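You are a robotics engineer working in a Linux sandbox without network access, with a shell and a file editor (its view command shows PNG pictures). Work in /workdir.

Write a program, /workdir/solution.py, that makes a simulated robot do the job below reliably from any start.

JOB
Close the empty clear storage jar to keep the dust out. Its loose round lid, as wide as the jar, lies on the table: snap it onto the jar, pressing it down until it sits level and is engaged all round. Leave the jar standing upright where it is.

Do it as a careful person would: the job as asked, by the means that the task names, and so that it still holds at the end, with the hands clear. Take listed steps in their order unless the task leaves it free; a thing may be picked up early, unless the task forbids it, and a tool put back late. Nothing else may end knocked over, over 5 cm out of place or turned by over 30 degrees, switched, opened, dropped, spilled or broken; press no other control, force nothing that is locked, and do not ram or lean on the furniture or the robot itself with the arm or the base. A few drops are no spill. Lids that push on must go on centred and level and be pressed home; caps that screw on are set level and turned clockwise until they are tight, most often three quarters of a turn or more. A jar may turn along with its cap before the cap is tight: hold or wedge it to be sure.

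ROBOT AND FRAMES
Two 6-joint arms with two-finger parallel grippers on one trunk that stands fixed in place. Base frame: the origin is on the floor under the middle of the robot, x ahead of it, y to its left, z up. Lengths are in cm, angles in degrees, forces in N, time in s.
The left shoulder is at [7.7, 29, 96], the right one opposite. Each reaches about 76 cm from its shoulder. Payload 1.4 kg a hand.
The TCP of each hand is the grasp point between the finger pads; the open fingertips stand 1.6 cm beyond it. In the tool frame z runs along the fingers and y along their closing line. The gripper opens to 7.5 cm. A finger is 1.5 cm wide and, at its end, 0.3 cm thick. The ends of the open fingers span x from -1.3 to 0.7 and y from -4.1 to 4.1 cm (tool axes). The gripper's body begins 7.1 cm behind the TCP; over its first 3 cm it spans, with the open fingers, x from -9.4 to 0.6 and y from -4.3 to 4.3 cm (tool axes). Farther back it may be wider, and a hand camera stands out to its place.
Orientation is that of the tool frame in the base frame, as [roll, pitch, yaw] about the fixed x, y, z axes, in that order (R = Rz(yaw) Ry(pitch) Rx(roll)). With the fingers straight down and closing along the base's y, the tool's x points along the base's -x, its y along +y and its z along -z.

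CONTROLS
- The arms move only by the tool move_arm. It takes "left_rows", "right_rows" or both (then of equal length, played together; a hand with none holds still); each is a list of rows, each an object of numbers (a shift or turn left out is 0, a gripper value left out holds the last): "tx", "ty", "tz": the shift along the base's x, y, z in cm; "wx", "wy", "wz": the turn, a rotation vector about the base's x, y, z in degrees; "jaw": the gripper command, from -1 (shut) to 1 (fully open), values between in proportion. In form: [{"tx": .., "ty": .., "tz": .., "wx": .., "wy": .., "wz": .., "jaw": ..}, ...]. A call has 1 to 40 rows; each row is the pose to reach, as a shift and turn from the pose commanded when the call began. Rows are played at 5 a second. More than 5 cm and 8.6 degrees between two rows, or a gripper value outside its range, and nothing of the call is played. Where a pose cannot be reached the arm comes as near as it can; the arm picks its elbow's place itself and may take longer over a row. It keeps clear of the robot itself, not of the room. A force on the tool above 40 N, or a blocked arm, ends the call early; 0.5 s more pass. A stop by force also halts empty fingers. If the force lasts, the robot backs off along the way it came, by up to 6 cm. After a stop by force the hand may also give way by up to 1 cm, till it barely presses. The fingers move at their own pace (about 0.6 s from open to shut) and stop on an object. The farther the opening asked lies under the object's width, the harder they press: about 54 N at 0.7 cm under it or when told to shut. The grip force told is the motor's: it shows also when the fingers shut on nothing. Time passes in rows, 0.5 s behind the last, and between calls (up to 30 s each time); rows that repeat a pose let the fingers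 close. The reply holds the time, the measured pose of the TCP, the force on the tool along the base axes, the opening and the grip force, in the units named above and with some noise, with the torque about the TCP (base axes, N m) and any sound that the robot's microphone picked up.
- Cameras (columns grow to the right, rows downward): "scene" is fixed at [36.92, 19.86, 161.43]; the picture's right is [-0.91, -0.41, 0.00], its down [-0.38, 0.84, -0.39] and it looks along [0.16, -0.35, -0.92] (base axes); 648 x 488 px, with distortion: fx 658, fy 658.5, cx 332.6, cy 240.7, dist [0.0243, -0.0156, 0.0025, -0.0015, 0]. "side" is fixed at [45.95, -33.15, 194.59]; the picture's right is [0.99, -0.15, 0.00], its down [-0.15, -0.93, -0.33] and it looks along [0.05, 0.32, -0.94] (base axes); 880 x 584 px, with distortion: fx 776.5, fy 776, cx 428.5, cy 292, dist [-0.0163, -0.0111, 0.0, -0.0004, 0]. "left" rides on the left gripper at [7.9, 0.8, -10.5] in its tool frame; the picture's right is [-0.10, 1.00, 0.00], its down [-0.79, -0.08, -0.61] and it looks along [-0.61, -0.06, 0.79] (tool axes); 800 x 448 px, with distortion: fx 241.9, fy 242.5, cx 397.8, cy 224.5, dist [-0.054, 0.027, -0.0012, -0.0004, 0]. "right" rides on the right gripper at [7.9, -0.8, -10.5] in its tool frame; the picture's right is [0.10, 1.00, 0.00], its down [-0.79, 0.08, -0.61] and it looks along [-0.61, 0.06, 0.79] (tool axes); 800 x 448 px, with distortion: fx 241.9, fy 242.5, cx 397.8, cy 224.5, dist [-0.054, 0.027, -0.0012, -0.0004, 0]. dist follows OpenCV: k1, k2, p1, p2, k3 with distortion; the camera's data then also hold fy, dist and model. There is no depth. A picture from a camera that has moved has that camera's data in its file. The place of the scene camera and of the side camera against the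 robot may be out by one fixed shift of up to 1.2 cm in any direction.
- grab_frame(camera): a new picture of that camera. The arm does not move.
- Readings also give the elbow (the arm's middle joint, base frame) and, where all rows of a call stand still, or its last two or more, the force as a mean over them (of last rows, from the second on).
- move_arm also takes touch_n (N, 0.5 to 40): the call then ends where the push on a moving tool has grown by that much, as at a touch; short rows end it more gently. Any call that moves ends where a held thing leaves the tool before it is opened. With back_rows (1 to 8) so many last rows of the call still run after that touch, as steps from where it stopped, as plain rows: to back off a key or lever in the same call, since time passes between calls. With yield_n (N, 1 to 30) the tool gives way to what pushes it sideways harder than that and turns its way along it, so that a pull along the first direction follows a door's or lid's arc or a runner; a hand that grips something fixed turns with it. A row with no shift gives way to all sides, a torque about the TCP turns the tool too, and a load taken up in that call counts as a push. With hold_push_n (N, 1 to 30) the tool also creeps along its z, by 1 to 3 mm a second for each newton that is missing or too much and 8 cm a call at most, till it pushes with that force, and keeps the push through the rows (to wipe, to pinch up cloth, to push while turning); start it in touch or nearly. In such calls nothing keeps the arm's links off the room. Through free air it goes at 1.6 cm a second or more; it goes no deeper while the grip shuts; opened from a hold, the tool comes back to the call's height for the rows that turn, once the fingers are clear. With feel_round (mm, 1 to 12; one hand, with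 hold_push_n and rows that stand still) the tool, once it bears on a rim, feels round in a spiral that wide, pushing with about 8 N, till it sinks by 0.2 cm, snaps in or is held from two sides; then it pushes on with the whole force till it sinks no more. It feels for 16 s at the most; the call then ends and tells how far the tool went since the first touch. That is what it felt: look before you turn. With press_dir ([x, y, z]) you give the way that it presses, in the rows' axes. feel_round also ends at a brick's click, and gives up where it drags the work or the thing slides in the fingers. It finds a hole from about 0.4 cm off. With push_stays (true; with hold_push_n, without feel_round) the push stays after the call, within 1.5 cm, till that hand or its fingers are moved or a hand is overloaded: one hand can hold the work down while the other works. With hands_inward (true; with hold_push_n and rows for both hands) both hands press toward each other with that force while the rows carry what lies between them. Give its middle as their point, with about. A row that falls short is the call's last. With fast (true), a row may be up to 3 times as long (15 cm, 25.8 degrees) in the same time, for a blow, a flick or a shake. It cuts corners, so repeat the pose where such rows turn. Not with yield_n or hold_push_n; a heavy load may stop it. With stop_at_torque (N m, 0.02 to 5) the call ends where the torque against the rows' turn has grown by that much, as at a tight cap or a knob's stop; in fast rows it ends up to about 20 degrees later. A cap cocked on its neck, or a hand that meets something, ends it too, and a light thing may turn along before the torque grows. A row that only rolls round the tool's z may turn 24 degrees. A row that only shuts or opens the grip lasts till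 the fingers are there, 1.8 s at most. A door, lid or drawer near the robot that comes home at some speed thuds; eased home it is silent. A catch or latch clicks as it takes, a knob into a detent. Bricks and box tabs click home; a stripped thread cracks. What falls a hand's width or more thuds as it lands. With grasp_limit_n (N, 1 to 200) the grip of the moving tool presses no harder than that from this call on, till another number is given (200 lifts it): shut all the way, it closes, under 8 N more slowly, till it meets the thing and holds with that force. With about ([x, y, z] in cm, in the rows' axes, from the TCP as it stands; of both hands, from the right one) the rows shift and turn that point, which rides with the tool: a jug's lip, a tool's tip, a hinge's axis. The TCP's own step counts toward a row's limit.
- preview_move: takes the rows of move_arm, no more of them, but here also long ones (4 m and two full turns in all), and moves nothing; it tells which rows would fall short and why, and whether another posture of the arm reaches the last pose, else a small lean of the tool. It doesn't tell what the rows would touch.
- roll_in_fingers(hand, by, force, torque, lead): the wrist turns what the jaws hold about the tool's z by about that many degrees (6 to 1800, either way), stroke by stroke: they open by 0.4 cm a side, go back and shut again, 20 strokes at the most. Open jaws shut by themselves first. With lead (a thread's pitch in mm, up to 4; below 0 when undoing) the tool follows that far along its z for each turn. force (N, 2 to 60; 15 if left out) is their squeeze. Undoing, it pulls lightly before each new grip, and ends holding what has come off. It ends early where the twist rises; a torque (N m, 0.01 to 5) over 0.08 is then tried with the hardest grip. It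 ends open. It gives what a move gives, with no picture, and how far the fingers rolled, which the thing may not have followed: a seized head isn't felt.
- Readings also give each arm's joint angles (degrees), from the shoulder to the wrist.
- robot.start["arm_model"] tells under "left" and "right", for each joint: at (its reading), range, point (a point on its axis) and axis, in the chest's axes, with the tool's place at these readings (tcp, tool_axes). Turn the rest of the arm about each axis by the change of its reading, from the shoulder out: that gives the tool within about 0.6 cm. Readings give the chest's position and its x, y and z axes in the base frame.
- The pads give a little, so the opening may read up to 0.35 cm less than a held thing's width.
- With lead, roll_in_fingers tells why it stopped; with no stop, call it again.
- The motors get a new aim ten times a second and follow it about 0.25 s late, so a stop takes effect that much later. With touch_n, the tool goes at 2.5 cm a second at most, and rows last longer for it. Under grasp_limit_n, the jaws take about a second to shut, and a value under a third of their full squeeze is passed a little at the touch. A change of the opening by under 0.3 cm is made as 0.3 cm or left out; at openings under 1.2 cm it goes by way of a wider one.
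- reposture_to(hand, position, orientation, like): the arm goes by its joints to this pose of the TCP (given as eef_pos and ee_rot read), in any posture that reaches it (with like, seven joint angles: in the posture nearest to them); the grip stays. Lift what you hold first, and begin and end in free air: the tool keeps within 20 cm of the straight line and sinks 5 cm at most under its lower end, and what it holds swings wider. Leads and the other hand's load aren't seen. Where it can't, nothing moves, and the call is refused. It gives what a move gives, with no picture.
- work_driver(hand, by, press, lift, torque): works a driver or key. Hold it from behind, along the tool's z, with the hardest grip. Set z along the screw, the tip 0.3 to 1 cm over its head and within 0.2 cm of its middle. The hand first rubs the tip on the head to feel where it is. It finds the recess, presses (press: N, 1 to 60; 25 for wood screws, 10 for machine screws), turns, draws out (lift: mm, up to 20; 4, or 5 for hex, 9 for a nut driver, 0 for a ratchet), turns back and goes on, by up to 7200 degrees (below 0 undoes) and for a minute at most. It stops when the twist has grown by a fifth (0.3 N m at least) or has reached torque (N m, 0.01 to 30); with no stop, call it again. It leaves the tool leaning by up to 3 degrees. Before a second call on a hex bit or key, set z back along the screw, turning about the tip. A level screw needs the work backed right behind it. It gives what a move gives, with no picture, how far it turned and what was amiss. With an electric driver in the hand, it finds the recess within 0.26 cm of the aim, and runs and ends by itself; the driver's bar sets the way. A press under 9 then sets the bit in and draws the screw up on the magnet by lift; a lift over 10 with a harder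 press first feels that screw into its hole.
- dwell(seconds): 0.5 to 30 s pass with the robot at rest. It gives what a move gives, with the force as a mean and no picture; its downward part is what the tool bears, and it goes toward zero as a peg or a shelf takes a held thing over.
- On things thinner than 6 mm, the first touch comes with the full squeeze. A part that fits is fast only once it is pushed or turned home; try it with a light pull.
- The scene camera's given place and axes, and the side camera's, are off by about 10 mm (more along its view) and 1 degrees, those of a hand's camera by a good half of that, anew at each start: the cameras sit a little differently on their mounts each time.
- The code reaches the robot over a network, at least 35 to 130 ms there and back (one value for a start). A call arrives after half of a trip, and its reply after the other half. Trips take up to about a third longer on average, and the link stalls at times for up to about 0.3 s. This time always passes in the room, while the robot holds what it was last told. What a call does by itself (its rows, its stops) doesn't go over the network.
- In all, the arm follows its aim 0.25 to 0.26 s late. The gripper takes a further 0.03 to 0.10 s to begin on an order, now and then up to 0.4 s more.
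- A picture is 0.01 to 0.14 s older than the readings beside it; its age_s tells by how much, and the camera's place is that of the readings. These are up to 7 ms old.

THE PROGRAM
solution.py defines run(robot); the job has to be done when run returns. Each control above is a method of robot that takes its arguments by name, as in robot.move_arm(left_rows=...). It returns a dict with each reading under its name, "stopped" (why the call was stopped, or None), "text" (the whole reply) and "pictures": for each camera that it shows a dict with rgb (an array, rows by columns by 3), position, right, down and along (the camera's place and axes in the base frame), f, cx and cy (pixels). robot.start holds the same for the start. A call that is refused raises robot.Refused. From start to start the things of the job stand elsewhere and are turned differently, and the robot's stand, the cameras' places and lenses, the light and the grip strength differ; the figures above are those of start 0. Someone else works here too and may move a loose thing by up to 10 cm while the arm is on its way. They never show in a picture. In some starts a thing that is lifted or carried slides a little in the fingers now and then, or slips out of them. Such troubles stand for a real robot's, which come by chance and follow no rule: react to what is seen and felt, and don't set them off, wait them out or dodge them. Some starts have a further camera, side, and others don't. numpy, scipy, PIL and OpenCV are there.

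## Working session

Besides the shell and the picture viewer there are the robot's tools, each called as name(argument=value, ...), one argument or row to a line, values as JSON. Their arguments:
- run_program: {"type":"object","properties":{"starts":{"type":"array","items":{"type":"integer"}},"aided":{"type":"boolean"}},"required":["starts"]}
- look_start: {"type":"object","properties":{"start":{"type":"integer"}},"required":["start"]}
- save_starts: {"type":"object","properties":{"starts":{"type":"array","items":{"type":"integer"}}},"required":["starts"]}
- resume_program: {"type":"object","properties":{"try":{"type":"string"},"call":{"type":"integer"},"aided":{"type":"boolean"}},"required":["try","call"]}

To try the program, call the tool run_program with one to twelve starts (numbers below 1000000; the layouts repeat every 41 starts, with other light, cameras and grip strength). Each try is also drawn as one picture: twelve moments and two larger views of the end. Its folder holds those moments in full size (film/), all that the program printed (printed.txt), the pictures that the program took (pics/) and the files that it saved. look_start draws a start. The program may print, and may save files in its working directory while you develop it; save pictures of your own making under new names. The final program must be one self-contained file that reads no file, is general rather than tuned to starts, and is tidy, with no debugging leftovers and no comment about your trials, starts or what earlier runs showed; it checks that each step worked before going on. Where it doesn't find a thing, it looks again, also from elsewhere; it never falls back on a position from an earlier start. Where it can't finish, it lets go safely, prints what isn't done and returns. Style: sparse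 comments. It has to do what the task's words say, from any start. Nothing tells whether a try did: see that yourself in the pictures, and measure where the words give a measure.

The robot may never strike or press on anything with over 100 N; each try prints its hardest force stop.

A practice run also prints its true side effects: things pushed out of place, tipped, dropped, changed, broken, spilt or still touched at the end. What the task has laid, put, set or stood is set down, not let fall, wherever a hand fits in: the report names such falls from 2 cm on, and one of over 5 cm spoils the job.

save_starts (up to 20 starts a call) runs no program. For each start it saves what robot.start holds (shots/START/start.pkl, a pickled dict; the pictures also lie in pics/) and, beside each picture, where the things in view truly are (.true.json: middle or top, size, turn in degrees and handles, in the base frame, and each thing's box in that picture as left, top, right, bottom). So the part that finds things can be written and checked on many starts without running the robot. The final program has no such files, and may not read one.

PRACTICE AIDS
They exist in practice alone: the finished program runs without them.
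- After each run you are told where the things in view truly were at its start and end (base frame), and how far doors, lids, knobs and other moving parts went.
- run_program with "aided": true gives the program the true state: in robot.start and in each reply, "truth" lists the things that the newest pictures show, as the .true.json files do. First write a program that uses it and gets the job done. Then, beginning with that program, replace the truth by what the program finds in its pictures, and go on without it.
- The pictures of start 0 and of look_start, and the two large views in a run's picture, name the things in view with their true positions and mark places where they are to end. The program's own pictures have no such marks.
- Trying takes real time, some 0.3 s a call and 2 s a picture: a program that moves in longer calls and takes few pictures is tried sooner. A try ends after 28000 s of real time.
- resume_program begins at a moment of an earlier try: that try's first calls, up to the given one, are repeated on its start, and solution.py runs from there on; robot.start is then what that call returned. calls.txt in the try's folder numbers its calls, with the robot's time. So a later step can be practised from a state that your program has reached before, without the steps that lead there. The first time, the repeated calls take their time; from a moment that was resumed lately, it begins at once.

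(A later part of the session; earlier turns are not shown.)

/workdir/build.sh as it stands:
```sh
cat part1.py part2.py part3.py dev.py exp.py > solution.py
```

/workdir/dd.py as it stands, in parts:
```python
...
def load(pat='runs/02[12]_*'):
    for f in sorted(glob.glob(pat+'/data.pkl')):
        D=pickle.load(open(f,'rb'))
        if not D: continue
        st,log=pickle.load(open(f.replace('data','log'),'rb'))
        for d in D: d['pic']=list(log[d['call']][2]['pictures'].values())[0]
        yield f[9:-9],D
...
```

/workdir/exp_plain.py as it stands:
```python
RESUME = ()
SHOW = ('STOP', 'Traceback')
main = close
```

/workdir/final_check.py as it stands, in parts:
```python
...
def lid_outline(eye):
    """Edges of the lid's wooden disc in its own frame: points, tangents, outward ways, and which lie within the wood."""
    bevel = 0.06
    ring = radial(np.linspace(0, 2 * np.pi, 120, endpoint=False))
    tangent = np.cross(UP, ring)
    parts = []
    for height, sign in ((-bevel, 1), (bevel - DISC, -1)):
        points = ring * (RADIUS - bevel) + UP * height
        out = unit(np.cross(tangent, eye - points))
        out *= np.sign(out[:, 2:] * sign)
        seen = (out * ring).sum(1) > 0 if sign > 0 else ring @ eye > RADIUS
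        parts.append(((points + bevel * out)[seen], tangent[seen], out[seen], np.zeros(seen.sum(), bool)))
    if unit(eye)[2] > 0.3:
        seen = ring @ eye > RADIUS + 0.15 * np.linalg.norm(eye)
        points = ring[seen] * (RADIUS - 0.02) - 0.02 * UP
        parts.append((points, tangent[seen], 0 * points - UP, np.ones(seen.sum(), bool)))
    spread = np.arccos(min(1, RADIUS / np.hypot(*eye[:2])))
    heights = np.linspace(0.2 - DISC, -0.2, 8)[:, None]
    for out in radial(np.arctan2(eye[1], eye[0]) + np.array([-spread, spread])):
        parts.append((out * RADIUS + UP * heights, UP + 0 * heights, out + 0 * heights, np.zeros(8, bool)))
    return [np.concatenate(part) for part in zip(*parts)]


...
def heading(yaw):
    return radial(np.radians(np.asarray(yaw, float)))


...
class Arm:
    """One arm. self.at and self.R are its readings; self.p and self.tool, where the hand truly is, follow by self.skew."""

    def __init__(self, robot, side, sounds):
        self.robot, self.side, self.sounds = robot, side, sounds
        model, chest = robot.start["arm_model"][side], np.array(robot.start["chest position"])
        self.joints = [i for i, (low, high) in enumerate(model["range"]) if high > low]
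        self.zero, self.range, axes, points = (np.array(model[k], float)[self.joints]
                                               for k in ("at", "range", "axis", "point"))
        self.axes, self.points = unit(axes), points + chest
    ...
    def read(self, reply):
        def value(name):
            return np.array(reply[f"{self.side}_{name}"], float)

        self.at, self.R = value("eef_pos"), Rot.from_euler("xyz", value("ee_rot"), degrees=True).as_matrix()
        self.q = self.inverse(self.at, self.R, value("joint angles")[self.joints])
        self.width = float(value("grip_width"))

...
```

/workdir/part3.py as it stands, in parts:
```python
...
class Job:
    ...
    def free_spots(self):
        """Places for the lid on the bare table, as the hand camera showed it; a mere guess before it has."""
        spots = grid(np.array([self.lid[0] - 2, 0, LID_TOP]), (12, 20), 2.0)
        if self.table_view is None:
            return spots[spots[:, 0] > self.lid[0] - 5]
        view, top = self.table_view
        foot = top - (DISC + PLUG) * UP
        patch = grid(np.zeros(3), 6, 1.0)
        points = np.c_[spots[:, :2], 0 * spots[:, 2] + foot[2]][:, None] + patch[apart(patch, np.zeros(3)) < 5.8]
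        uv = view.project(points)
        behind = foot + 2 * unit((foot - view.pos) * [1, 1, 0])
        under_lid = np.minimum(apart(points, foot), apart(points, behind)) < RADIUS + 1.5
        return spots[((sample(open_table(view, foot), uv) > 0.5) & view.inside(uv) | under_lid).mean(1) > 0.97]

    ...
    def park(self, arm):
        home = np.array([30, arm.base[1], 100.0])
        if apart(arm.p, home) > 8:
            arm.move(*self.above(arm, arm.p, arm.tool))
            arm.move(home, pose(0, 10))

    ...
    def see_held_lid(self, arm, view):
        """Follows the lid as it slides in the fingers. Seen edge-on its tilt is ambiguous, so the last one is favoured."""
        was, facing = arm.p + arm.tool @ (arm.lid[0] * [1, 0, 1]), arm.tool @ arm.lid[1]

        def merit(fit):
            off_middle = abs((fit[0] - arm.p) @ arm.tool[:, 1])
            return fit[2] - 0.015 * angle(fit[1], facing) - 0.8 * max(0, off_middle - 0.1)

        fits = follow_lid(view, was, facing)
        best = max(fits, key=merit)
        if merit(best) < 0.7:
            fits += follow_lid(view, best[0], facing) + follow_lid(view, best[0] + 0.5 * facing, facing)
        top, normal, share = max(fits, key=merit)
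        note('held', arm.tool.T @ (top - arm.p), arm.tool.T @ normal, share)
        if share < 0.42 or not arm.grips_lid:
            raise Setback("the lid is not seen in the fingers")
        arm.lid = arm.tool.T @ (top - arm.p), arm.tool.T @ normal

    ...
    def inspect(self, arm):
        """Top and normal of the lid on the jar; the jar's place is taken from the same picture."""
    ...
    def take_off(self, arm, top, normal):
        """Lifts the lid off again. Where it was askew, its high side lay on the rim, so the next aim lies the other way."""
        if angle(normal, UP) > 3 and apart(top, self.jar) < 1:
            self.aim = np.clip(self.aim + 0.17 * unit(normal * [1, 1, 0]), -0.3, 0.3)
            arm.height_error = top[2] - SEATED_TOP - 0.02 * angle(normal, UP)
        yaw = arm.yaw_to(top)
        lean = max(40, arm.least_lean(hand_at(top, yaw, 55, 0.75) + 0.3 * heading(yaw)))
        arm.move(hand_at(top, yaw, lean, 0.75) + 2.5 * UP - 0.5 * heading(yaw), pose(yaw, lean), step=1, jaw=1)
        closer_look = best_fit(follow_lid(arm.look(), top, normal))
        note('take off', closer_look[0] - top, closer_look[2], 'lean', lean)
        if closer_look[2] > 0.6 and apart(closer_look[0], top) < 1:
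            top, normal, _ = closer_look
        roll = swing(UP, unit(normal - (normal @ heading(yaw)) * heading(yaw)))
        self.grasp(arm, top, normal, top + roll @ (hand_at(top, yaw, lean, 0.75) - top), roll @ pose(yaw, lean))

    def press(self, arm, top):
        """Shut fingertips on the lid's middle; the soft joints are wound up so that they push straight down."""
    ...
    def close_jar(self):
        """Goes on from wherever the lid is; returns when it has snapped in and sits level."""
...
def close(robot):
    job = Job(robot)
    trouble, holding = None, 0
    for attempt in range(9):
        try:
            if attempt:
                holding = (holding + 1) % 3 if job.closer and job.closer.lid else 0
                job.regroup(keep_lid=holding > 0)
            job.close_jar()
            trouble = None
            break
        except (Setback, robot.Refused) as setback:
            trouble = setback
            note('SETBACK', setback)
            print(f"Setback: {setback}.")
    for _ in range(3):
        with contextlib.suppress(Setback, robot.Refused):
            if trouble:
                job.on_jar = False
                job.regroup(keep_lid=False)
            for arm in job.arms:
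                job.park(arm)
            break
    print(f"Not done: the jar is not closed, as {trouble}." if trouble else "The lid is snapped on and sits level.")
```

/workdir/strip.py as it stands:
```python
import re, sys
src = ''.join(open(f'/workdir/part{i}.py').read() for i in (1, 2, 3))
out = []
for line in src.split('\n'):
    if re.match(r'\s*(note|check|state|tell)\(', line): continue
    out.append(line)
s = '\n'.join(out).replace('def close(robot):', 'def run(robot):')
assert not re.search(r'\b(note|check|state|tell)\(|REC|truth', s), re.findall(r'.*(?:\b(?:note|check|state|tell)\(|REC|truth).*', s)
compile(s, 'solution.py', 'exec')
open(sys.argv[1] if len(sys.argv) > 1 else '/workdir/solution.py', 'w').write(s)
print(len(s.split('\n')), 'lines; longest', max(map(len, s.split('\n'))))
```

```bash
cd /workdir; for d in runs/036* runs/037*; do grep -E "   T  lid|HEARD" $d/notes.txt | sed -E 's/\[[0-9]+\] +//; s/ jar .*//; s/T  lid-rim//' | tr '\n' '|'; echo; done | head -24; grep -h HEARD runs/0[23]*/notes.txt | sed -E 's/\[[0-9]+\] //' | sort | uniq -c; python3 - <<'E'
import pickle
st,log=pickle.load(open('/workdir/runs/037_start5514/log.pkl','rb'))
for n,kw,r in log:
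    if r.get('heard'): print(r['text'][:900])
print([t for t in log[-4][2].get('truth',[]) if t['name'] in('lid','glass storage jar')])
E
```

```text
 [ 0.   -0.1   0.35] tilt 0|HEARD snap| [0.   0.   0.35] tilt 0|
 [0.   0.   0.35] tilt 0|HEARD snap| [0.   0.   0.25] tilt 0|
 [0.   0.   0.35] tilt 0|HEARD snap| [-0.1   0.    0.35] tilt 0|
 [0.1  0.   0.35] tilt 0|HEARD snap| [0.1  0.   0.35] tilt 0|
 [0.   0.   0.35] tilt 0|HEARD snap| [0.   0.   0.35] tilt 0|
 [0.   0.   0.35] tilt 0|HEARD snap| [0.   0.   0.25] tilt 0|
 [0.   0.   0.35] tilt 0|HEARD snap| [0.   0.   0.35] tilt 0|
 [0.   0.   0.35] tilt 0|HEARD snap| [0.   0.   0.25] tilt 0|
 [0.   0.1  0.35] tilt 0|HEARD snap| [0.   0.1  0.35] tilt 0|
 [-0.1   0.    0.35] tilt 0|HEARD snap| [0.   0.   0.25] tilt 0|
 [0.   0.   0.35] tilt 0|HEARD snap| [0.   0.   0.25] tilt 0|
 [0.   0.   0.35] tilt 0|HEARD snap| [0.   0.   0.25] tilt 0|
 [0.   0.   0.35] tilt 0|HEARD snap| [0.   0.   0.25] tilt 0|
 [0.   0.   0.35] tilt 0|HEARD snap| [0.   0.   0.35] tilt 0|
 [0.   0.   0.35] tilt 0|HEARD snap| [0.   0.   0.25] tilt 0|
 [0.   0.   0.35] tilt 0|HEARD snap| [0.   0.   0.25] tilt 0|
 [0.   0.   0.35] tilt 0|HEARD snap| [0.   0.   0.25] tilt 0|
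 [-0.1   0.    0.35] tilt 0|HEARD snap| [0.   0.   0.25] tilt 0|
 [0.1  0.   0.35] tilt 0|HEARD snap| [0.   0.   0.25] tilt 0|
 [0.   0.   0.35] tilt 0|HEARD snap| [0.   0.   0.25] tilt 0|
 [0.1  0.   0.35] tilt 0|HEARD snap| [0.   0.   0.25] tilt 0|
 [0.   0.   0.35] tilt 0|HEARD snap| [0.   0.   0.35] tilt 0|
 [0.   0.   0.35] tilt 0|HEARD snap| [0.   0.   0.25] tilt 0|
 [-0.2   0.1   0.35] tilt 0|HEARD snap| [0.   0.   0.25] tilt 0|
      1 HEARD crash
      1 HEARD pop
      1 HEARD pop, crash
    157 HEARD snap
      6 HEARD thud
      2 HEARD thud, thud
clock: 165.2
left_eef_pos: [66.71, 11.11, 88.43]
left_ee_rot: [-176.5, 42.4, 165.7]
left_ft_force: [8.3, -2.6, 0.5]
left_torque: [0.0, 0.05, 0.05]
left_grip_width: 0.0
left_finger_force: 24.6
left_joint angles: [16.7, 62.4, 0.0, 39.4, 35.7, 88.1, 1.7]
left_elbow: [30.3, 22.68, 108.21]
right_eef_pos: [29.95, -30.08, 100.04]
right_ee_rot: [178.6, 10.3, 178.8]
right_ft_force: [-0.2, 0.3, -0.1]
right_torque: [0.01, 0.01, -0.02]
right_grip_width: 7.5
right_finger_force: 0.2
right_joint angles: [-1.1, -6.8, 0.0, 105.4, 71.1, 88.6, 0.0]
right_elbow: [4.9, -30.0, 122.21]
left joints allow a turn about the tool's z of: [120.0, -110.0]
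chest position: [-0.0, -0.02, 96.0]
chest axes: [[1.0, 0.0, 0.0], [0.0, 1.0, 0.0], [0.0, 0.0, 1.0]]
heard: snap
[{'name': 'glass storage jar', 'centre': [66.8, 10.9, 79.7], 'size': [7.0, 7.0, 11.5], 'yaw': -18.0, 'tilt': 0, 'foot_top_z': [74.0, 85.5]}, {'name': 'lid', 'centre': [66.8, 10.9, 85.8], 'size': [7.0, 7.0, 1.8], 'yaw': -79.0, 'tilt': 0, 'foot_top_z': [84.9, 86.7]}]
```

```bash
cd /workdir; cat > exp.py <<'E'
RESUME = ()
SHOW = ('STOP', 'Traceback', 'HEARD', '   T ', '] press')
def main(robot):
    job = Job(robot); job.close_jar(); arm = job.closer
    for a in (0, 90, 180, 270):
        top, _ = job.inspect(arm); job.presses = 2
        job.press(arm, top + 2.3 * heading(a))
    top, _ = job.inspect(arm); job.presses = 7
    job.press(arm, top); job.inspect(arm); job.park(arm)
E
sh build.sh
```

```text
(no output)
```

run_program(
  starts=[6005,6008],
  aided=true,
)

```text
start 6005: the program ran to its end; ended at 200 s after 79 calls; force stops 0; side effects: jar/cap is still touched; picture: runs/039_start6005/film.png
truly, at the start (base frame, cm): glass storage jar middle [68.3, 15.5, 79.7], turned -67.0 degrees; lid middle [64.0, -5.0, 74.9], turned -90.0 degrees
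truly, at the end (base frame, cm): glass storage jar middle [68.2, 15.5, 79.7], turned -67.0 degrees; lid middle [68.2, 15.5, 85.7], turned -73.0 degrees; turret board middle [88.0, 7.5, 74.9], turned -96.0 degrees; circuit board middle [87.5, -3.5, 74.8], turned -86.0 degrees; yellow-violet-red power resistor middle [94.5, -6.0, 74.8], turned -90.0 degrees; solder reel middle [85.3, -15.7, 75.5], turned -90.0 degrees; brown-black-orange power resistor middle [96.1, -6.0, 74.8], turned -88.0 degrees; orange-white-red resistor middle [90.7, 42.7, 74.2], turned -62.0 degrees; brown-black-brown resistor middle [91.6, 43.3, 74.2], turned -60.0 degrees; brown-red-red resistor middle [92.5, 43.5, 74.2], turned -60.0 degrees; axial capacitor middle [98.7, -7.5, 74.9], turned -90.0 degrees; parts tray middle [98.5, -8.0, 74.9], turned -90.0 degrees; glass fuse middle [94.2, -12.8, 74.7], turned -90.0 degrees; red-red-brown resistor middle [93.4, 43.8, 74.2], turned -62.0 degrees; small electrolytic capacitor middle [95.8, 42.6, 74.3], turned -55.0 degrees; meter range dial middle [108.3, 7.5, 79.1], turned to 0.0 degrees (shut 0.0, open 180.0)
truly, parts that move: temperature dial turns from 0 (shut) to 270 (open) degrees: 0 at the start, 0 to 0 on the way, 0 at the end; meter range dial turns from 0 (shut) to 180 (open) degrees: 0 at the start, 0 to 0 on the way, 0 at the end; volume shaft turns from 0 (shut) to 300 (open) degrees: 0 at the start, 0 to 0 on the way, 0 at the end
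[34]    T held lid-rim [-0.4   0.2   1.05] tilt 17 jar [68.3, 15.5, 79.8] 0
[38]    T  lid-rim [0.   0.   0.35] tilt 0 jar [68.3, 15.5, 79.7] 0
[41] press [ 0.09 -0.01  0.54] 14
[42] HEARD snap
[45]    T  lid-rim [0.   0.   0.25] tilt 0 jar [68.3, 15.5, 79.7] 0
[47]    T  lid-rim [0.   0.   0.25] tilt 0 jar [68.3, 15.5, 79.7] 0
[50] press [ 0.01 -0.11  1.01] 20
[54]    T  lid-rim [0.   0.   0.25] tilt 0 jar [68.3, 15.5, 79.7] 0
[57] press [-0.   -0.01  0.52] 20
[61]    T  lid-rim [0.   0.   0.25] tilt 0 jar [68.3, 15.5, 79.7] 0
[64] press [-0.01  0.08  0.59] 20
[68]    T  lid-rim [0.   0.   0.25] tilt 0 jar [68.3, 15.5, 79.7] 0
[71] press [-0.01  0.05  0.92] 20
[75]    T  lid-rim [0.   0.   0.25] tilt 0 jar [68.3, 15.5, 79.7] 0
[78] press [-0.05 -0.09  0.73] 35
[79] STOPPED stopped in row 19 (left hand): the arm was blocked (hand on something outside); the commanded pose is now the measured one
[79] Traceback (most recent call last):
  File "solution.py", line 1136, in run
    try: main(REC)
         ~~~~^^^^^
  File "solution.py", line 1151, in main
    job.press(arm, top); job.inspect(arm); job.park(arm)
    ~~~~~~~~~^^^^^^^^^^
  File "solution.py", line 1024, in press
    arm.play(arm.q + forces[:, None] * arm.bearing(1.0))
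    ~~~~~~~~^^^^^^^^^^^^^^^^^^^^^^^^^^^^^^^^^^^^^^^^^^^^
  File "solution.py", line 492, in play
    raise Setback(f"the {self.side} arm was stopped ({reply['stopped']})")
<run_path>.Setback: the left arm was stopped (stopped in row 19 (left hand): the arm was blocked (hand on something outside); the commanded pose is now the measured one)

start 6008: the program ran to its end; ended at 199 s after 81 calls; force stops 0; side effects: jar/cap is still touched; picture: runs/039_start6008/film.png
truly, at the start (base frame, cm): glass storage jar middle [60.1, -0.3, 79.7], turned -143.0 degrees; lid middle [64.0, -10.0, 74.9], turned -90.0 degrees
truly, at the end (base frame, cm): glass storage jar middle [59.9, -0.1, 79.7], turned -142.0 degrees; lid middle [59.9, -0.1, 85.7], turned -115.0 degrees; turret board middle [88.0, 2.5, 74.9], turned -96.0 degrees; circuit board middle [87.5, -8.5, 74.8], turned -86.0 degrees; solder reel middle [85.3, -20.7, 75.5], turned -90.0 degrees; yellow-violet-red power resistor middle [94.5, -11.0, 74.8], turned -90.0 degrees; brown-black-orange power resistor middle [96.1, -11.0, 74.8], turned -88.0 degrees; glass fuse middle [94.2, -17.8, 74.7], turned -90.0 degrees; glass fuse middle [96.0, -17.8, 74.7], turned -90.0 degrees; axial capacitor middle [98.7, -12.5, 74.9], turned -90.0 degrees; parts tray middle [98.5, -13.0, 74.9], turned -90.0 degrees
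truly, parts that move: temperature dial turns from 0 (shut) to 270 (open) degrees: 0 at the start, 0 to 0 on the way, 0 at the end
[36]    T held lid-rim [-0.5  -0.2   1.25] tilt 20 jar [60.0, -0.1, 79.8] 0
[40]    T  lid-rim [0.   0.   0.35] tilt 0 jar [60.0, -0.1, 79.7] 0
[43] press [0.01 0.02 0.77] 14
[44] HEARD snap
[47]    T  lid-rim [0.   0.   0.25] tilt 0 jar [60.0, -0.1, 79.7] 0
[49]    T  lid-rim [0.   0.   0.25] tilt 0 jar [60.0, -0.1, 79.7] 0
[52] press [-0.07  0.    0.59] 20
[56]    T  lid-rim [0.   0.   0.25] tilt 0 jar [59.9, -0.1, 79.7] 0
[59] press [-0.08 -0.13  0.52] 20
[63]    T  lid-rim [0.   0.   0.25] tilt 0 jar [59.9, -0.1, 79.7] 0
[66] press [ 0.   -0.05  0.65] 20
[70]    T  lid-rim [0.   0.   0.25] tilt 0 jar [59.9, -0.1, 79.7] 0
[73] press [-0.11 -0.02  0.42] 20
[77]    T  lid-rim [0.   0.   0.25] tilt 0 jar [59.9, -0.1, 79.7] 0
[80] press [-0.06 -0.07  0.54] 35
[81] STOPPED stopped in row 20 (right hand): the arm was blocked (hand on something outside); the commanded pose is now the measured one
[81] Traceback (most recent call last):
  File "solution.py", line 1136, in run
    try: main(REC)
         ~~~~^^^^^
  File "solution.py", line 1151, in main
    job.press(arm, top); job.inspect(arm); job.park(arm)
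    ~~~~~~~~~^^^^^^^^^^
  File "solution.py", line 1024, in press
    arm.play(arm.q + forces[:, None] * arm.bearing(1.0))
    ~~~~~~~~^^^^^^^^^^^^^^^^^^^^^^^^^^^^^^^^^^^^^^^^^^^^
  File "solution.py", line 492, in play
    raise Setback(f"the {self.side} arm was stopped ({reply['stopped']})")
<run_path>.Setback: the right arm was stopped (stopped in row 20 (right hand): the arm was blocked (hand on something outside); the commanded pose is now the measured one)
```

```bash
cd /workdir; cp exp_plain.py exp.py; python3 - <<'E'
def edit(f,*reps):
    s=open(f).read()
    for a,b in reps:
        assert s.count(a)==1,(s.count(a),a)
        s=s.replace(a,b)
    open(f,'w').write(s)
edit('part1.py',('''"""Edges of the lid's wooden disc in its own frame: points, tangents, outward ways, and which lie within the wood."""''',
 '''"""Edges of the lid's disc in its own frame: points, tangents, outward ways, and which lie within the wood."""'''))
edit('part2.py',('''"""One arm. self.at and self.R are its readings; self.p and self.tool, where the hand truly is, follow by self.skew."""''',
 '''"""One arm. at and R are its readings; p and tool, where the hand truly is, follow from them by skew."""'''))
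edit('part3.py',('''"""Follows the lid as it slides in the fingers. Seen edge-on its tilt is ambiguous, so the last one is favoured."""''',
 '''"""Follows the lid as it slides in the fingers. Edge-on its tilt is ambiguous, so the last one is favoured."""'''),
 ('''"""Lifts the lid off again. Where it was askew, its high side lay on the rim, so the next aim lies the other way."""''',
 '''"""Lifts the lid off again. If askew, its high side lay on the rim, so the next aim lies the other way."""'''),
 ('''"""Places for the lid on the bare table, as the hand camera showed it; a mere guess before it has."""''',
  '''"""Places for the lid on the bare table as a hand camera shows it, or a rough range until one has."""'''),
 ('''    trouble, holding = None, 0
''','''    setbacks = Setback, robot.Refused, ValueError
    trouble, holding = None, 0
'''),
 ('''        except (Setback, robot.Refused) as setback:''','''        except setbacks as setback:'''),
 ('''contextlib.suppress(Setback, robot.Refused)''','''contextlib.suppress(*setbacks)'''))
E
python3 strip.py; rm -f final_check.py; python3 - <<'E'
import ast,re,collections
src=open('/workdir/solution.py').read();t=ast.parse(src)
for f in ast.walk(t):
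    if isinstance(f,ast.FunctionDef):
        st={n.id for n in ast.walk(f) if isinstance(n,ast.Name) and isinstance(n.ctx,ast.Store)}|{a.arg for a in f.args.args}
        ld={n.id for n in ast.walk(f) if isinstance(n,ast.Name) and isinstance(n.ctx,ast.Load)}
        u=st-ld-{'_','self'}
        if u: print('unused in',f.name,u)
        if len(re.findall(r'\b'+f.name+r'\b',src))<2: print('never called',f.name)
for n in re.findall(r'^([A-Z_, ]+) =',src,re.M):
    for k in n.split(', '):
        if len(re.findall(r'\b'+k+r'\b',src))<2: print('unused const',k)
print(re.findall(r'open\(|pickle|import .*',src))
E
sed -n '/^def run/,$p' solution.py
```

```text
1070 lines; longest 120
never called run
unused const         B
unused const         R
unused const             J
unused const         J
['import contextlib', 'import re', 'import cv2', 'import numpy as np', 'import gaussian_filter, gaussian_filter1d, map_coordinates', 'import least_squares', 'import Rotation as Rot']
def run(robot):
    job = Job(robot)
    setbacks = Setback, robot.Refused, ValueError
    trouble, holding = None, 0
    for attempt in range(9):
        try:
            if attempt:
                holding = (holding + 1) % 3 if job.closer and job.closer.lid else 0
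                job.regroup(keep_lid=holding > 0)
            job.close_jar()
            trouble = None
            break
        except setbacks as setback:
            trouble = setback
            print(f"Setback: {setback}.")
    for _ in range(3):
        with contextlib.suppress(*setbacks):
            if trouble:
                job.on_jar = False
                job.regroup(keep_lid=False)
            for arm in job.arms:
                job.park(arm)
            break
    print(f"Not done: the jar is not closed, as {trouble}." if trouble else "The lid is snapped on and sits level.")
```

run_program(
  starts=[40,7011,7012,7013,7014,7015,7016,7017,7018,7019,7020,7021],
)

```text
start 40: the program ran to its end; ended at 121 s after 48 calls; force stops 0; side effects: none; picture: runs/040_start40/film.png
truly, at the start (base frame, cm): glass storage jar middle [63.4, 12.6, 79.7], turned -169.0 degrees; lid middle [59.0, -10.0, 74.9], turned -90.0 degrees
truly, at the end (base frame, cm): glass storage jar middle [63.4, 12.6, 79.7], turned -169.0 degrees; lid middle [63.4, 12.6, 85.7], turned -72.0 degrees
truly, parts that move: temperature dial turns from 0 (shut) to 270 (open) degrees: 0 at the start, 0 to 0 on the way, 0 at the end; volume shaft turns from 0 (shut) to 300 (open) degrees: 0 at the start, 0 to 0 on the way, 0 at the end
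The lid is snapped on and sits level.

start 7011: the program ran to its end; ended at 169 s after 74 calls; force stops 0; side effects: none; picture: runs/040_start7011/film.png
truly, at the start (base frame, cm): glass storage jar middle [61.3, 12.6, 79.7], turned 163.0 degrees
truly, at the end (base frame, cm): glass storage jar middle [61.2, 12.6, 79.7], turned 164.0 degrees; lid middle [61.2, 12.6, 85.8], turned -60.0 degrees
truly, parts that move: temperature dial turns from 0 (shut) to 270 (open) degrees: 0 at the start, 0 to 0 on the way, 0 at the end; volume shaft turns from 0 (shut) to 300 (open) degrees: 0 at the start, 0 to 0 on the way, 0 at the end
The lid is snapped on and sits level.

start 7012: the program ran to its end; ended at 167 s after 68 calls; force stops 0; side effects: none; picture: runs/040_start7012/film.png
truly, at the start (base frame, cm): glass storage jar middle [67.9, 15.3, 79.7], turned -64.0 degrees; lid middle [64.0, -10.0, 74.9], turned -90.0 degrees
truly, at the end (base frame, cm): glass storage jar middle [67.9, 15.3, 79.7], turned -64.0 degrees; lid middle [67.9, 15.3, 85.7], turned -62.0 degrees
truly, parts that move: volume shaft turns from 0 (shut) to 300 (open) degrees: 0 at the start, 0 to 0 on the way, 0 at the end
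The lid is snapped on and sits level.

start 7013: the program ran to its end; ended at 115 s after 48 calls; force stops 0; side effects: none; picture: runs/040_start7013/film.png
truly, at the start (base frame, cm): glass storage jar middle [58.4, 13.3, 79.7], turned -157.0 degrees; lid middle [64.0, -5.0, 74.9], turned -90.0 degrees
truly, at the end (base frame, cm): glass storage jar middle [58.4, 13.3, 79.7], turned -157.0 degrees; lid middle [58.4, 13.3, 85.7], turned -75.0 degrees
truly, parts that move: temperature dial turns from 0 (shut) to 270 (open) degrees: 0 at the start, 0 to 0 on the way, 0 at the end
The lid is snapped on and sits level.

start 7014: the program ran to its end; ended at 124 s after 51 calls; force stops 0; side effects: none; picture: runs/040_start7014/film.png
truly, at the start (base frame, cm): glass storage jar middle [58.0, 17.5, 79.7], turned 5.0 degrees; lid middle [64.0, -5.0, 74.9], turned -90.0 degrees
truly, at the end (base frame, cm): glass storage jar middle [57.9, 17.5, 79.7], turned 5.0 degrees; lid middle [57.9, 17.5, 85.7], turned -68.0 degrees
truly, parts that move: temperature dial turns from 0 (shut) to 270 (open) degrees: 0 at the start, 0 to 0 on the way, 0 at the end; soldering station switch turns from 0 (shut) to 24 (open) degrees: -0 at the start, -0 to -0 on the way, -0 at the end
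The lid is snapped on and sits level.

start 7015: the program ran to its end; ended at 189 s after 78 calls; force stops 0; side effects: none; picture: runs/040_start7015/film.png
truly, at the start (base frame, cm): glass storage jar middle [60.8, 8.8, 79.7], turned -147.0 degrees; lid middle [59.0, -15.0, 74.9], turned -90.0 degrees
truly, at the end (base frame, cm): glass storage jar middle [60.9, 8.8, 79.7], turned -147.0 degrees; lid middle [60.9, 8.8, 85.7], turned -74.0 degrees
truly, parts that move: temperature dial turns from 0 (shut) to 270 (open) degrees: 0 at the start, 0 to 0 on the way, 0 at the end; volume shaft turns from 0 (shut) to 300 (open) degrees: 0 at the start, 0 to 0 on the way, 0 at the end
The lid is snapped on and sits level.

start 7016: the program ran to its end; ended at 112 s after 48 calls; force stops 0; side effects: none; picture: runs/040_start7016/film.png
truly, at the start (base frame, cm): glass storage jar middle [64.6, 13.2, 79.7], turned -55.0 degrees; lid middle [59.0, -5.0, 74.9], turned -90.0 degrees
truly, at the end (base frame, cm): glass storage jar middle [64.6, 13.2, 79.7], turned -55.0 degrees; lid middle [64.6, 13.2, 85.8], turned -73.0 degrees
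truly, parts that move: temperature dial turns from 0 (shut) to 270 (open) degrees: 0 at the start, 0 to 0 on the way, 0 at the end; meter range dial turns from 0 (shut) to 180 (open) degrees: 0 at the start, 0 to 0 on the way, 0 at the end
The lid is snapped on and sits level.

start 7017: the program ran to its end; ended at 162 s after 69 calls; force stops 0; side effects: none; picture: runs/040_start7017/film.png
truly, at the start (base frame, cm): glass storage jar middle [58.7, 16.2, 79.7], turned 133.0 degrees; lid middle [64.0, -15.0, 74.9], turned -90.0 degrees
truly, at the end (base frame, cm): glass storage jar middle [58.7, 16.2, 79.7], turned 133.0 degrees; lid middle [58.7, 16.2, 85.7], turned -62.0 degrees
truly, parts that move: temperature dial turns from 0 (shut) to 270 (open) degrees: 0 at the start, 0 to 0 on the way, 0 at the end; volume shaft turns from 0 (shut) to 300 (open) degrees: 0 at the start, 0 to 0 on the way, 0 at the end
The lid is snapped on and sits level.

start 7018: the program ran to its end; ended at 105 s after 47 calls; force stops 0; side effects: none; picture: runs/040_start7018/film.png
truly, at the start (base frame, cm): glass storage jar middle [57.5, 11.2, 79.7], turned -164.0 degrees
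truly, at the end (base frame, cm): glass storage jar middle [57.6, 11.3, 79.7], turned -164.0 degrees; lid middle [57.6, 11.3, 85.8], turned -71.0 degrees
The lid is snapped on and sits level.

start 7019: the program ran to its end; ended at 166 s after 70 calls; force stops 0; side effects: none; picture: runs/040_start7019/film.png
truly, at the start (base frame, cm): glass storage jar middle [62.3, 13.2, 79.7], turned -27.0 degrees; lid middle [64.0, -10.0, 74.9], turned -90.0 degrees
truly, at the end (base frame, cm): glass storage jar middle [62.3, 13.2, 79.7], turned -27.0 degrees; lid middle [62.3, 13.2, 85.7], turned -64.0 degrees
The lid is snapped on and sits level.

start 7020: the program ran to its end; ended at 175 s after 76 calls; force stops 0; side effects: none; picture: runs/040_start7020/film.png
truly, at the start (base frame, cm): glass storage jar middle [69.3, 13.7, 79.7], turned -53.0 degrees; lid middle [64.0, -15.0, 74.9], turned -90.0 degrees
truly, at the end (base frame, cm): glass storage jar middle [69.3, 13.7, 79.7], turned -53.0 degrees; lid middle [69.3, 13.7, 85.8], turned -51.0 degrees
truly, parts that move: volume shaft turns from 0 (shut) to 300 (open) degrees: 0 at the start, 0 to 0 on the way, 0 at the end
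The lid is snapped on and sits level.

start 7021: the program ran to its end; ended at 121 s after 48 calls; force stops 0; side effects: none; picture: runs/040_start7021/film.png
truly, at the start (base frame, cm): glass storage jar middle [52.9, 19.6, 79.7], turned -76.0 degrees; lid middle [59.0, -10.0, 74.9], turned -90.0 degrees
truly, at the end (base frame, cm): glass storage jar middle [52.9, 19.6, 79.7], turned -76.0 degrees; lid middle [52.9, 19.6, 85.8], turned -68.0 degrees
truly, parts that move: temperature dial turns from 0 (shut) to 270 (open) degrees: 0 at the start, 0 to 0 on the way, 0 at the end
The lid is snapped on and sits level.
```

run_program(
  starts=[7022,7023,7024,7025,7026,7027,7028,7029,7030,7031,7032,7033],
)

```text
start 7022: the program ran to its end; ended at 168 s after 70 calls; force stops 0; side effects: none; picture: runs/041_start7022/film.png
truly, at the start (base frame, cm): glass storage jar middle [75.6, 17.6, 79.7], turned 180.0 degrees; lid middle [64.0, -10.0, 74.9], turned -90.0 degrees
truly, at the end (base frame, cm): glass storage jar middle [75.6, 17.6, 79.7], turned 180.0 degrees
truly, parts that move: volume shaft turns from 0 (shut) to 300 (open) degrees: 0 at the start, 0 to 0 on the way, 0 at the end
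The lid is snapped on and sits level.

start 7023: the program ran to its end; ended at 177 s after 71 calls; force stops 0; side effects: none; picture: runs/041_start7023/film.png
truly, at the start (base frame, cm): glass storage jar middle [73.8, 20.4, 79.7], turned 86.0 degrees; lid middle [69.0, -10.0, 74.9], turned -90.0 degrees
truly, at the end (base frame, cm): glass storage jar middle [73.8, 20.4, 79.7], turned 86.0 degrees; lid middle [73.8, 20.4, 85.8], turned -64.0 degrees
truly, parts that move: temperature dial turns from 0 (shut) to 270 (open) degrees: 0 at the start, 0 to 0 on the way, 0 at the end; volume shaft turns from 0 (shut) to 300 (open) degrees: 0 at the start, 0 to 0 on the way, 0 at the end
The lid is snapped on and sits level.

start 7024: the program ran to its end; ended at 177 s after 70 calls; force stops 0; side effects: none; picture: runs/041_start7024/film.png
truly, at the start (base frame, cm): glass storage jar middle [69.0, 19.5, 79.7], turned -162.0 degrees; lid middle [69.0, -10.0, 74.9], turned -90.0 degrees
truly, at the end (base frame, cm): glass storage jar middle [69.0, 19.5, 79.7], turned -162.0 degrees; lid middle [69.0, 19.5, 85.8], turned -64.0 degrees
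truly, parts that move: temperature dial turns from 0 (shut) to 270 (open) degrees: 0 at the start, 0 to 0 on the way, 0 at the end
The lid is snapped on and sits level.

start 7025: the program ran to its end; ended at 181 s after 77 calls; force stops 0; side effects: none; picture: runs/041_start7025/film.png
truly, at the start (base frame, cm): glass storage jar middle [71.3, 21.2, 79.7], turned 147.0 degrees; lid middle [64.0, -10.0, 74.9], turned -90.0 degrees
truly, at the end (base frame, cm): glass storage jar middle [71.3, 21.2, 79.7], turned 147.0 degrees
truly, parts that move: temperature dial turns from 0 (shut) to 270 (open) degrees: 0 at the start, 0 to 0 on the way, 0 at the end; volume shaft turns from 0 (shut) to 300 (open) degrees: 0 at the start, 0 to 0 on the way, 0 at the end
The lid is snapped on and sits level.

start 7026: the program ran to its end; ended at 124 s after 47 calls; force stops 0; side effects: none; picture: runs/041_start7026/film.png
truly, at the start (base frame, cm): glass storage jar middle [66.6, -5.0, 79.7], turned -180.0 degrees
truly, at the end (base frame, cm): glass storage jar middle [66.6, -5.0, 79.7], turned -180.0 degrees
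truly, parts that move: temperature dial turns from 0 (shut) to 270 (open) degrees: 0 at the start, 0 to 0 on the way, 0 at the end
The lid is snapped on and sits level.

start 7027: the program ran to its end; ended at 113 s after 48 calls; force stops 0; side effects: none; picture: runs/041_start7027/film.png
truly, at the start (base frame, cm): glass storage jar middle [72.0, 10.0, 79.7], turned -3.0 degrees; lid middle [59.0, -5.0, 74.9], turned -90.0 degrees
truly, at the end (base frame, cm): glass storage jar middle [72.0, 10.0, 79.7], turned -3.0 degrees
truly, parts that move: temperature dial turns from 0 (shut) to 270 (open) degrees: 0 at the start, 0 to 0 on the way, 0 at the end; meter range dial turns from 0 (shut) to 180 (open) degrees: 0 at the start, 0 to 0 on the way, 0 at the end
The lid is snapped on and sits level.

start 7028: the program ran to its end; ended at 119 s after 47 calls; force stops 0; side effects: none; picture: runs/041_start7028/film.png
truly, at the start (base frame, cm): glass storage jar middle [69.1, -5.3, 79.7], turned 104.0 degrees; lid middle [69.0, -15.0, 74.9], turned -90.0 degrees
truly, at the end (base frame, cm): glass storage jar middle [69.4, -5.1, 79.7], turned 105.0 degrees
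truly, parts that move: temperature dial turns from 0 (shut) to 270 (open) degrees: 0 at the start, 0 to 0 on the way, 0 at the end
The lid is snapped on and sits level.

start 7029: the program ran to its end; ended at 122 s after 47 calls; force stops 0; side effects: none; picture: runs/041_start7029/film.png
truly, at the start (base frame, cm): glass storage jar middle [64.3, 28.9, 79.7], turned 128.0 degrees; lid middle [64.0, -5.0, 74.9], turned -90.0 degrees
truly, at the end (base frame, cm): glass storage jar middle [64.3, 28.9, 79.7], turned 128.0 degrees; lid middle [64.3, 28.8, 85.8], turned -56.0 degrees
truly, parts that move: temperature dial turns from 0 (shut) to 270 (open) degrees: 0 at the start, 0 to 0 on the way, 0 at the end; volume shaft turns from 0 (shut) to 300 (open) degrees: 0 at the start, 0 to 0 on the way, 0 at the end
The lid is snapped on and sits level.

start 7030: the program ran to its end; ended at 123 s after 48 calls; force stops 0; side effects: none; picture: runs/041_start7030/film.png
truly, at the start (base frame, cm): glass storage jar middle [68.3, 15.5, 79.7], turned -67.0 degrees; lid middle [64.0, -5.0, 74.9], turned -90.0 degrees
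truly, at the end (base frame, cm): glass storage jar middle [68.3, 15.5, 79.7], turned -67.0 degrees; lid middle [68.3, 15.5, 85.8], turned -67.0 degrees
truly, parts that move: temperature dial turns from 0 (shut) to 270 (open) degrees: 0 at the start, 0 to 0 on the way, 0 at the end; meter range dial turns from 0 (shut) to 180 (open) degrees: 0 at the start, 0 to 0 on the way, 0 at the end
The lid is snapped on and sits level.

start 7031: the program ran to its end; ended at 183 s after 71 calls; force stops 0; side effects: none; picture: runs/041_start7031/film.png
truly, at the start (base frame, cm): glass storage jar middle [66.8, 10.9, 79.7], turned -18.0 degrees; lid middle [69.0, -10.0, 74.9], turned -90.0 degrees
truly, at the end (base frame, cm): glass storage jar middle [66.8, 10.9, 79.7], turned -17.0 degrees; lid middle [66.7, 10.9, 85.8], turned -77.0 degrees
truly, parts that move: temperature dial turns from 0 (shut) to 270 (open) degrees: 0 at the start, 0 to 0 on the way, 0 at the end
The lid is snapped on and sits level.

start 7032: the program ran to its end; ended at 163 s after 73 calls; force stops 0; side effects: none; picture: runs/041_start7032/film.png
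truly, at the start (base frame, cm): glass storage jar middle [60.6, 15.8, 79.7], turned -34.0 degrees; lid middle [59.0, -15.0, 74.9], turned -90.0 degrees
truly, at the end (base frame, cm): glass storage jar middle [60.6, 15.8, 79.7], turned -34.0 degrees; lid middle [60.6, 15.8, 85.7], turned -58.0 degrees
truly, parts that move: temperature dial turns from 0 (shut) to 270 (open) degrees: 0 at the start, 0 to 0 on the way, 0 at the end; volume shaft turns from 0 (shut) to 300 (open) degrees: 0 at the start, 0 to 0 on the way, 0 at the end
The lid is snapped on and sits level.

start 7033: the program ran to its end; ended at 116 s after 48 calls; force stops 0; side effects: none; picture: runs/041_start7033/film.png
truly, at the start (base frame, cm): glass storage jar middle [60.1, -0.3, 79.7], turned -143.0 degrees
truly, at the end (base frame, cm): glass storage jar middle [60.0, 0.0, 79.7], turned -142.0 degrees; lid middle [60.0, 0.0, 85.7], turned -113.0 degrees
truly, parts that move: temperature dial turns from 0 (shut) to 270 (open) degrees: 0 at the start, 0 to 0 on the way, 0 at the end
The lid is snapped on and sits level.
```

View /workdir/runs/040_start40/film.png

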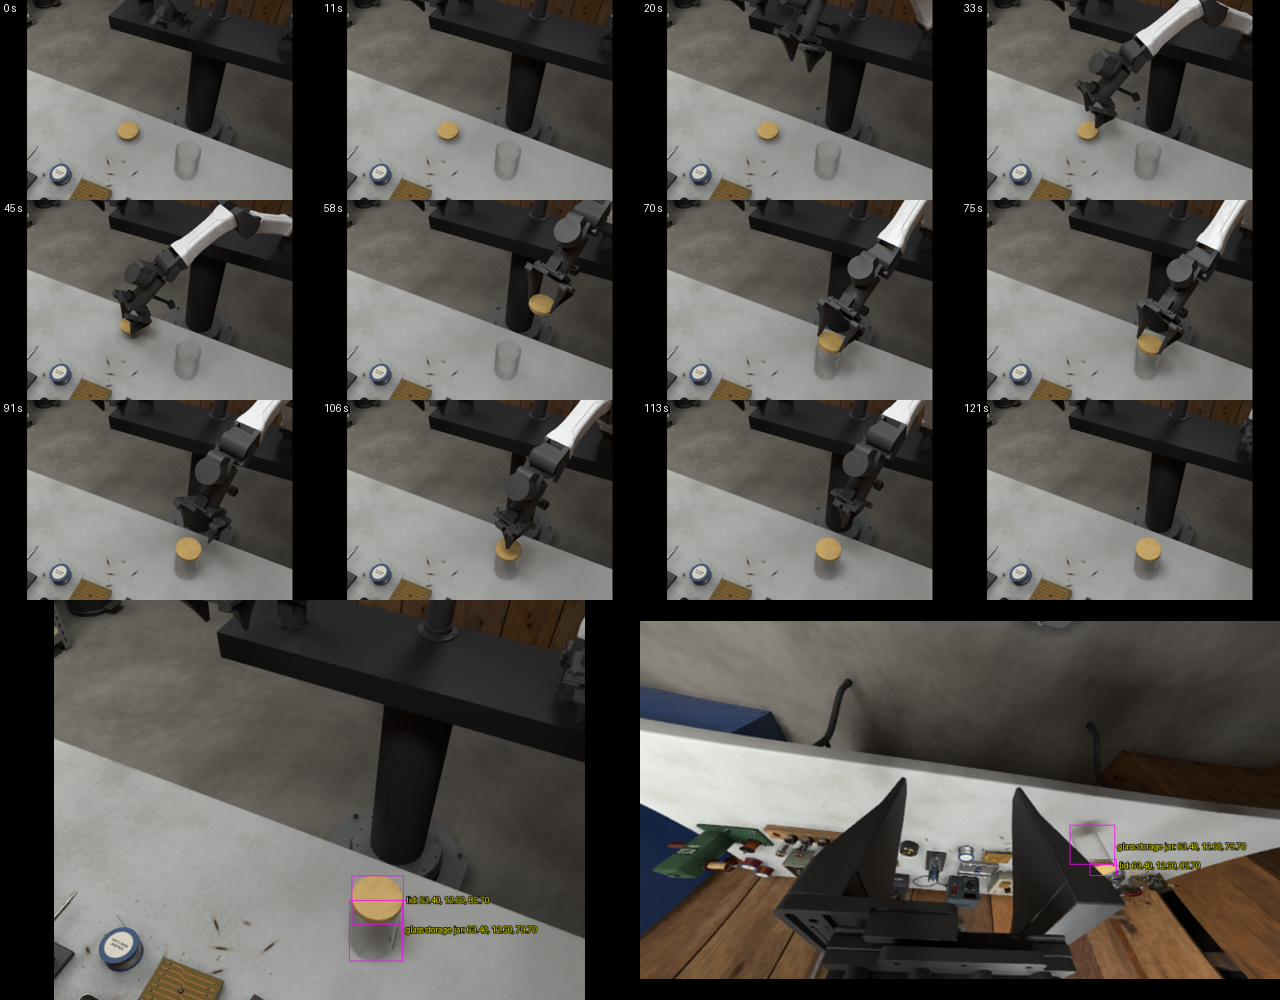

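run_program(
  starts=[7034,7035,7036,7037,7038,7039,7040,7041,7042],
)

```text
start 7034: the program ran to its end; ended at 169 s after 69 calls; force stops 0; side effects: none; picture: runs/042_start7034/film.png
truly, at the start (base frame, cm): glass storage jar middle [73.1, 3.9, 79.7], turned -106.0 degrees; lid middle [64.0, -15.0, 74.9], turned -90.0 degrees
truly, at the end (base frame, cm): glass storage jar middle [73.1, 3.9, 79.7], turned -106.0 degrees
truly, parts that move: meter range dial turns from 0 (shut) to 180 (open) degrees: 0 at the start, 0 to 0 on the way, 0 at the end
The lid is snapped on and sits level.

start 7035: the program ran to its end; ended at 109 s after 52 calls; force stops 0; side effects: none; picture: runs/042_start7035/film.png
truly, at the start (base frame, cm): glass storage jar middle [66.0, -5.3, 79.7], turned -109.0 degrees; lid middle [59.0, -15.0, 74.9], turned -90.0 degrees
truly, at the end (base frame, cm): glass storage jar middle [66.1, -5.3, 79.7], turned -109.0 degrees
truly, parts that move: temperature dial turns from 0 (shut) to 270 (open) degrees: 0 at the start, 0 to 0 on the way, 0 at the end; meter range dial turns from 0 (shut) to 180 (open) degrees: 0 at the start, 0 to 0 on the way, 0 at the end
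The lid is snapped on and sits level.

start 7036: the program ran to its end; ended at 166 s after 69 calls; force stops 0; side effects: none; picture: runs/042_start7036/film.png
truly, at the start (base frame, cm): glass storage jar middle [73.1, 20.4, 79.7], turned 0.0 degrees
truly, at the end (base frame, cm): glass storage jar middle [73.1, 20.4, 79.7], turned 0.0 degrees; lid middle [73.1, 20.4, 85.8], turned -59.0 degrees
truly, parts that move: volume shaft turns from 0 (shut) to 300 (open) degrees: 0 at the start, 0 to 0 on the way, 0 at the end
The lid is snapped on and sits level.

start 7037: the program ran to its end; ended at 122 s after 51 calls; force stops 0; side effects: none; picture: runs/042_start7037/film.png
truly, at the start (base frame, cm): glass storage jar middle [68.6, 7.6, 79.7], turned 154.0 degrees; lid middle [69.0, -5.0, 74.9], turned -90.0 degrees
truly, at the end (base frame, cm): glass storage jar middle [68.7, 7.6, 79.7], turned 154.0 degrees
truly, parts that move: temperature dial turns from 0 (shut) to 270 (open) degrees: 0 at the start, 0 to 0 on the way, 0 at the end
The lid is snapped on and sits level.

start 7038: the program ran to its end; ended at 174 s after 69 calls; force stops 0; side effects: none; picture: runs/042_start7038/film.png
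truly, at the start (base frame, cm): glass storage jar middle [69.1, 16.0, 79.7], turned 111.0 degrees
truly, at the end (base frame, cm): glass storage jar middle [69.2, 16.0, 79.7], turned 111.0 degrees; lid middle [69.2, 16.0, 85.8], turned -63.0 degrees
truly, parts that move: volume shaft turns from 0 (shut) to 300 (open) degrees: 0 at the start, 0 to 0 on the way, 0 at the end
The lid is snapped on and sits level.

start 7039: the program ran to its end; ended at 170 s after 67 calls; force stops 0; side effects: none; picture: runs/042_start7039/film.png
truly, at the start (base frame, cm): glass storage jar middle [69.3, 24.6, 79.7], turned 83.0 degrees
truly, at the end (base frame, cm): glass storage jar middle [69.3, 24.6, 79.7], turned 83.0 degrees; lid middle [69.3, 24.6, 85.8], turned -61.0 degrees
truly, parts that move: volume shaft turns from 0 (shut) to 300 (open) degrees: 0 at the start, 0 to 0 on the way, 0 at the end
The lid is snapped on and sits level.

start 7040: the program ran to its end; ended at 165 s after 69 calls; force stops 0; side effects: none; picture: runs/042_start7040/film.png
truly, at the start (base frame, cm): glass storage jar middle [60.4, 16.0, 79.7], turned 111.0 degrees; lid middle [64.0, -10.0, 74.9], turned -90.0 degrees
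truly, at the end (base frame, cm): glass storage jar middle [60.3, 16.0, 79.7], turned 111.0 degrees; lid middle [60.3, 16.0, 85.7], turned -62.0 degrees
The lid is snapped on and sits level.

start 7041: the program ran to its end; ended at 106 s after 48 calls; force stops 0; side effects: none; picture: runs/042_start7041/film.png
truly, at the start (base frame, cm): glass storage jar middle [53.9, 13.5, 79.7], turned -13.0 degrees; lid middle [59.0, -5.0, 74.9], turned -90.0 degrees
truly, at the end (base frame, cm): glass storage jar middle [54.0, 13.6, 79.7], turned -14.0 degrees; lid middle [54.0, 13.6, 85.8], turned -75.0 degrees
truly, parts that move: temperature dial turns from 0 (shut) to 270 (open) degrees: 0 at the start, 0 to 0 on the way, 0 at the end; soldering station switch turns from 0 (shut) to 24 (open) degrees: -0 at the start, -0 to -0 on the way, -0 at the end
The lid is snapped on and sits level.

start 7042: the program ran to its end; ended at 122 s after 53 calls; force stops 0; side effects: none; picture: runs/042_start7042/film.png
truly, at the start (base frame, cm): glass storage jar middle [73.1, -3.5, 79.7], turned 75.0 degrees
truly, at the end (base frame, cm): glass storage jar middle [73.2, -3.5, 79.7], turned 75.0 degrees
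truly, parts that move: temperature dial turns from 0 (shut) to 270 (open) degrees: 0 at the start, 0 to 0 on the way, 0 at the end; meter range dial turns from 0 (shut) to 180 (open) degrees: 0 at the start, 0 to 0 on the way, 0 at the end
The lid is snapped on and sits level.
```

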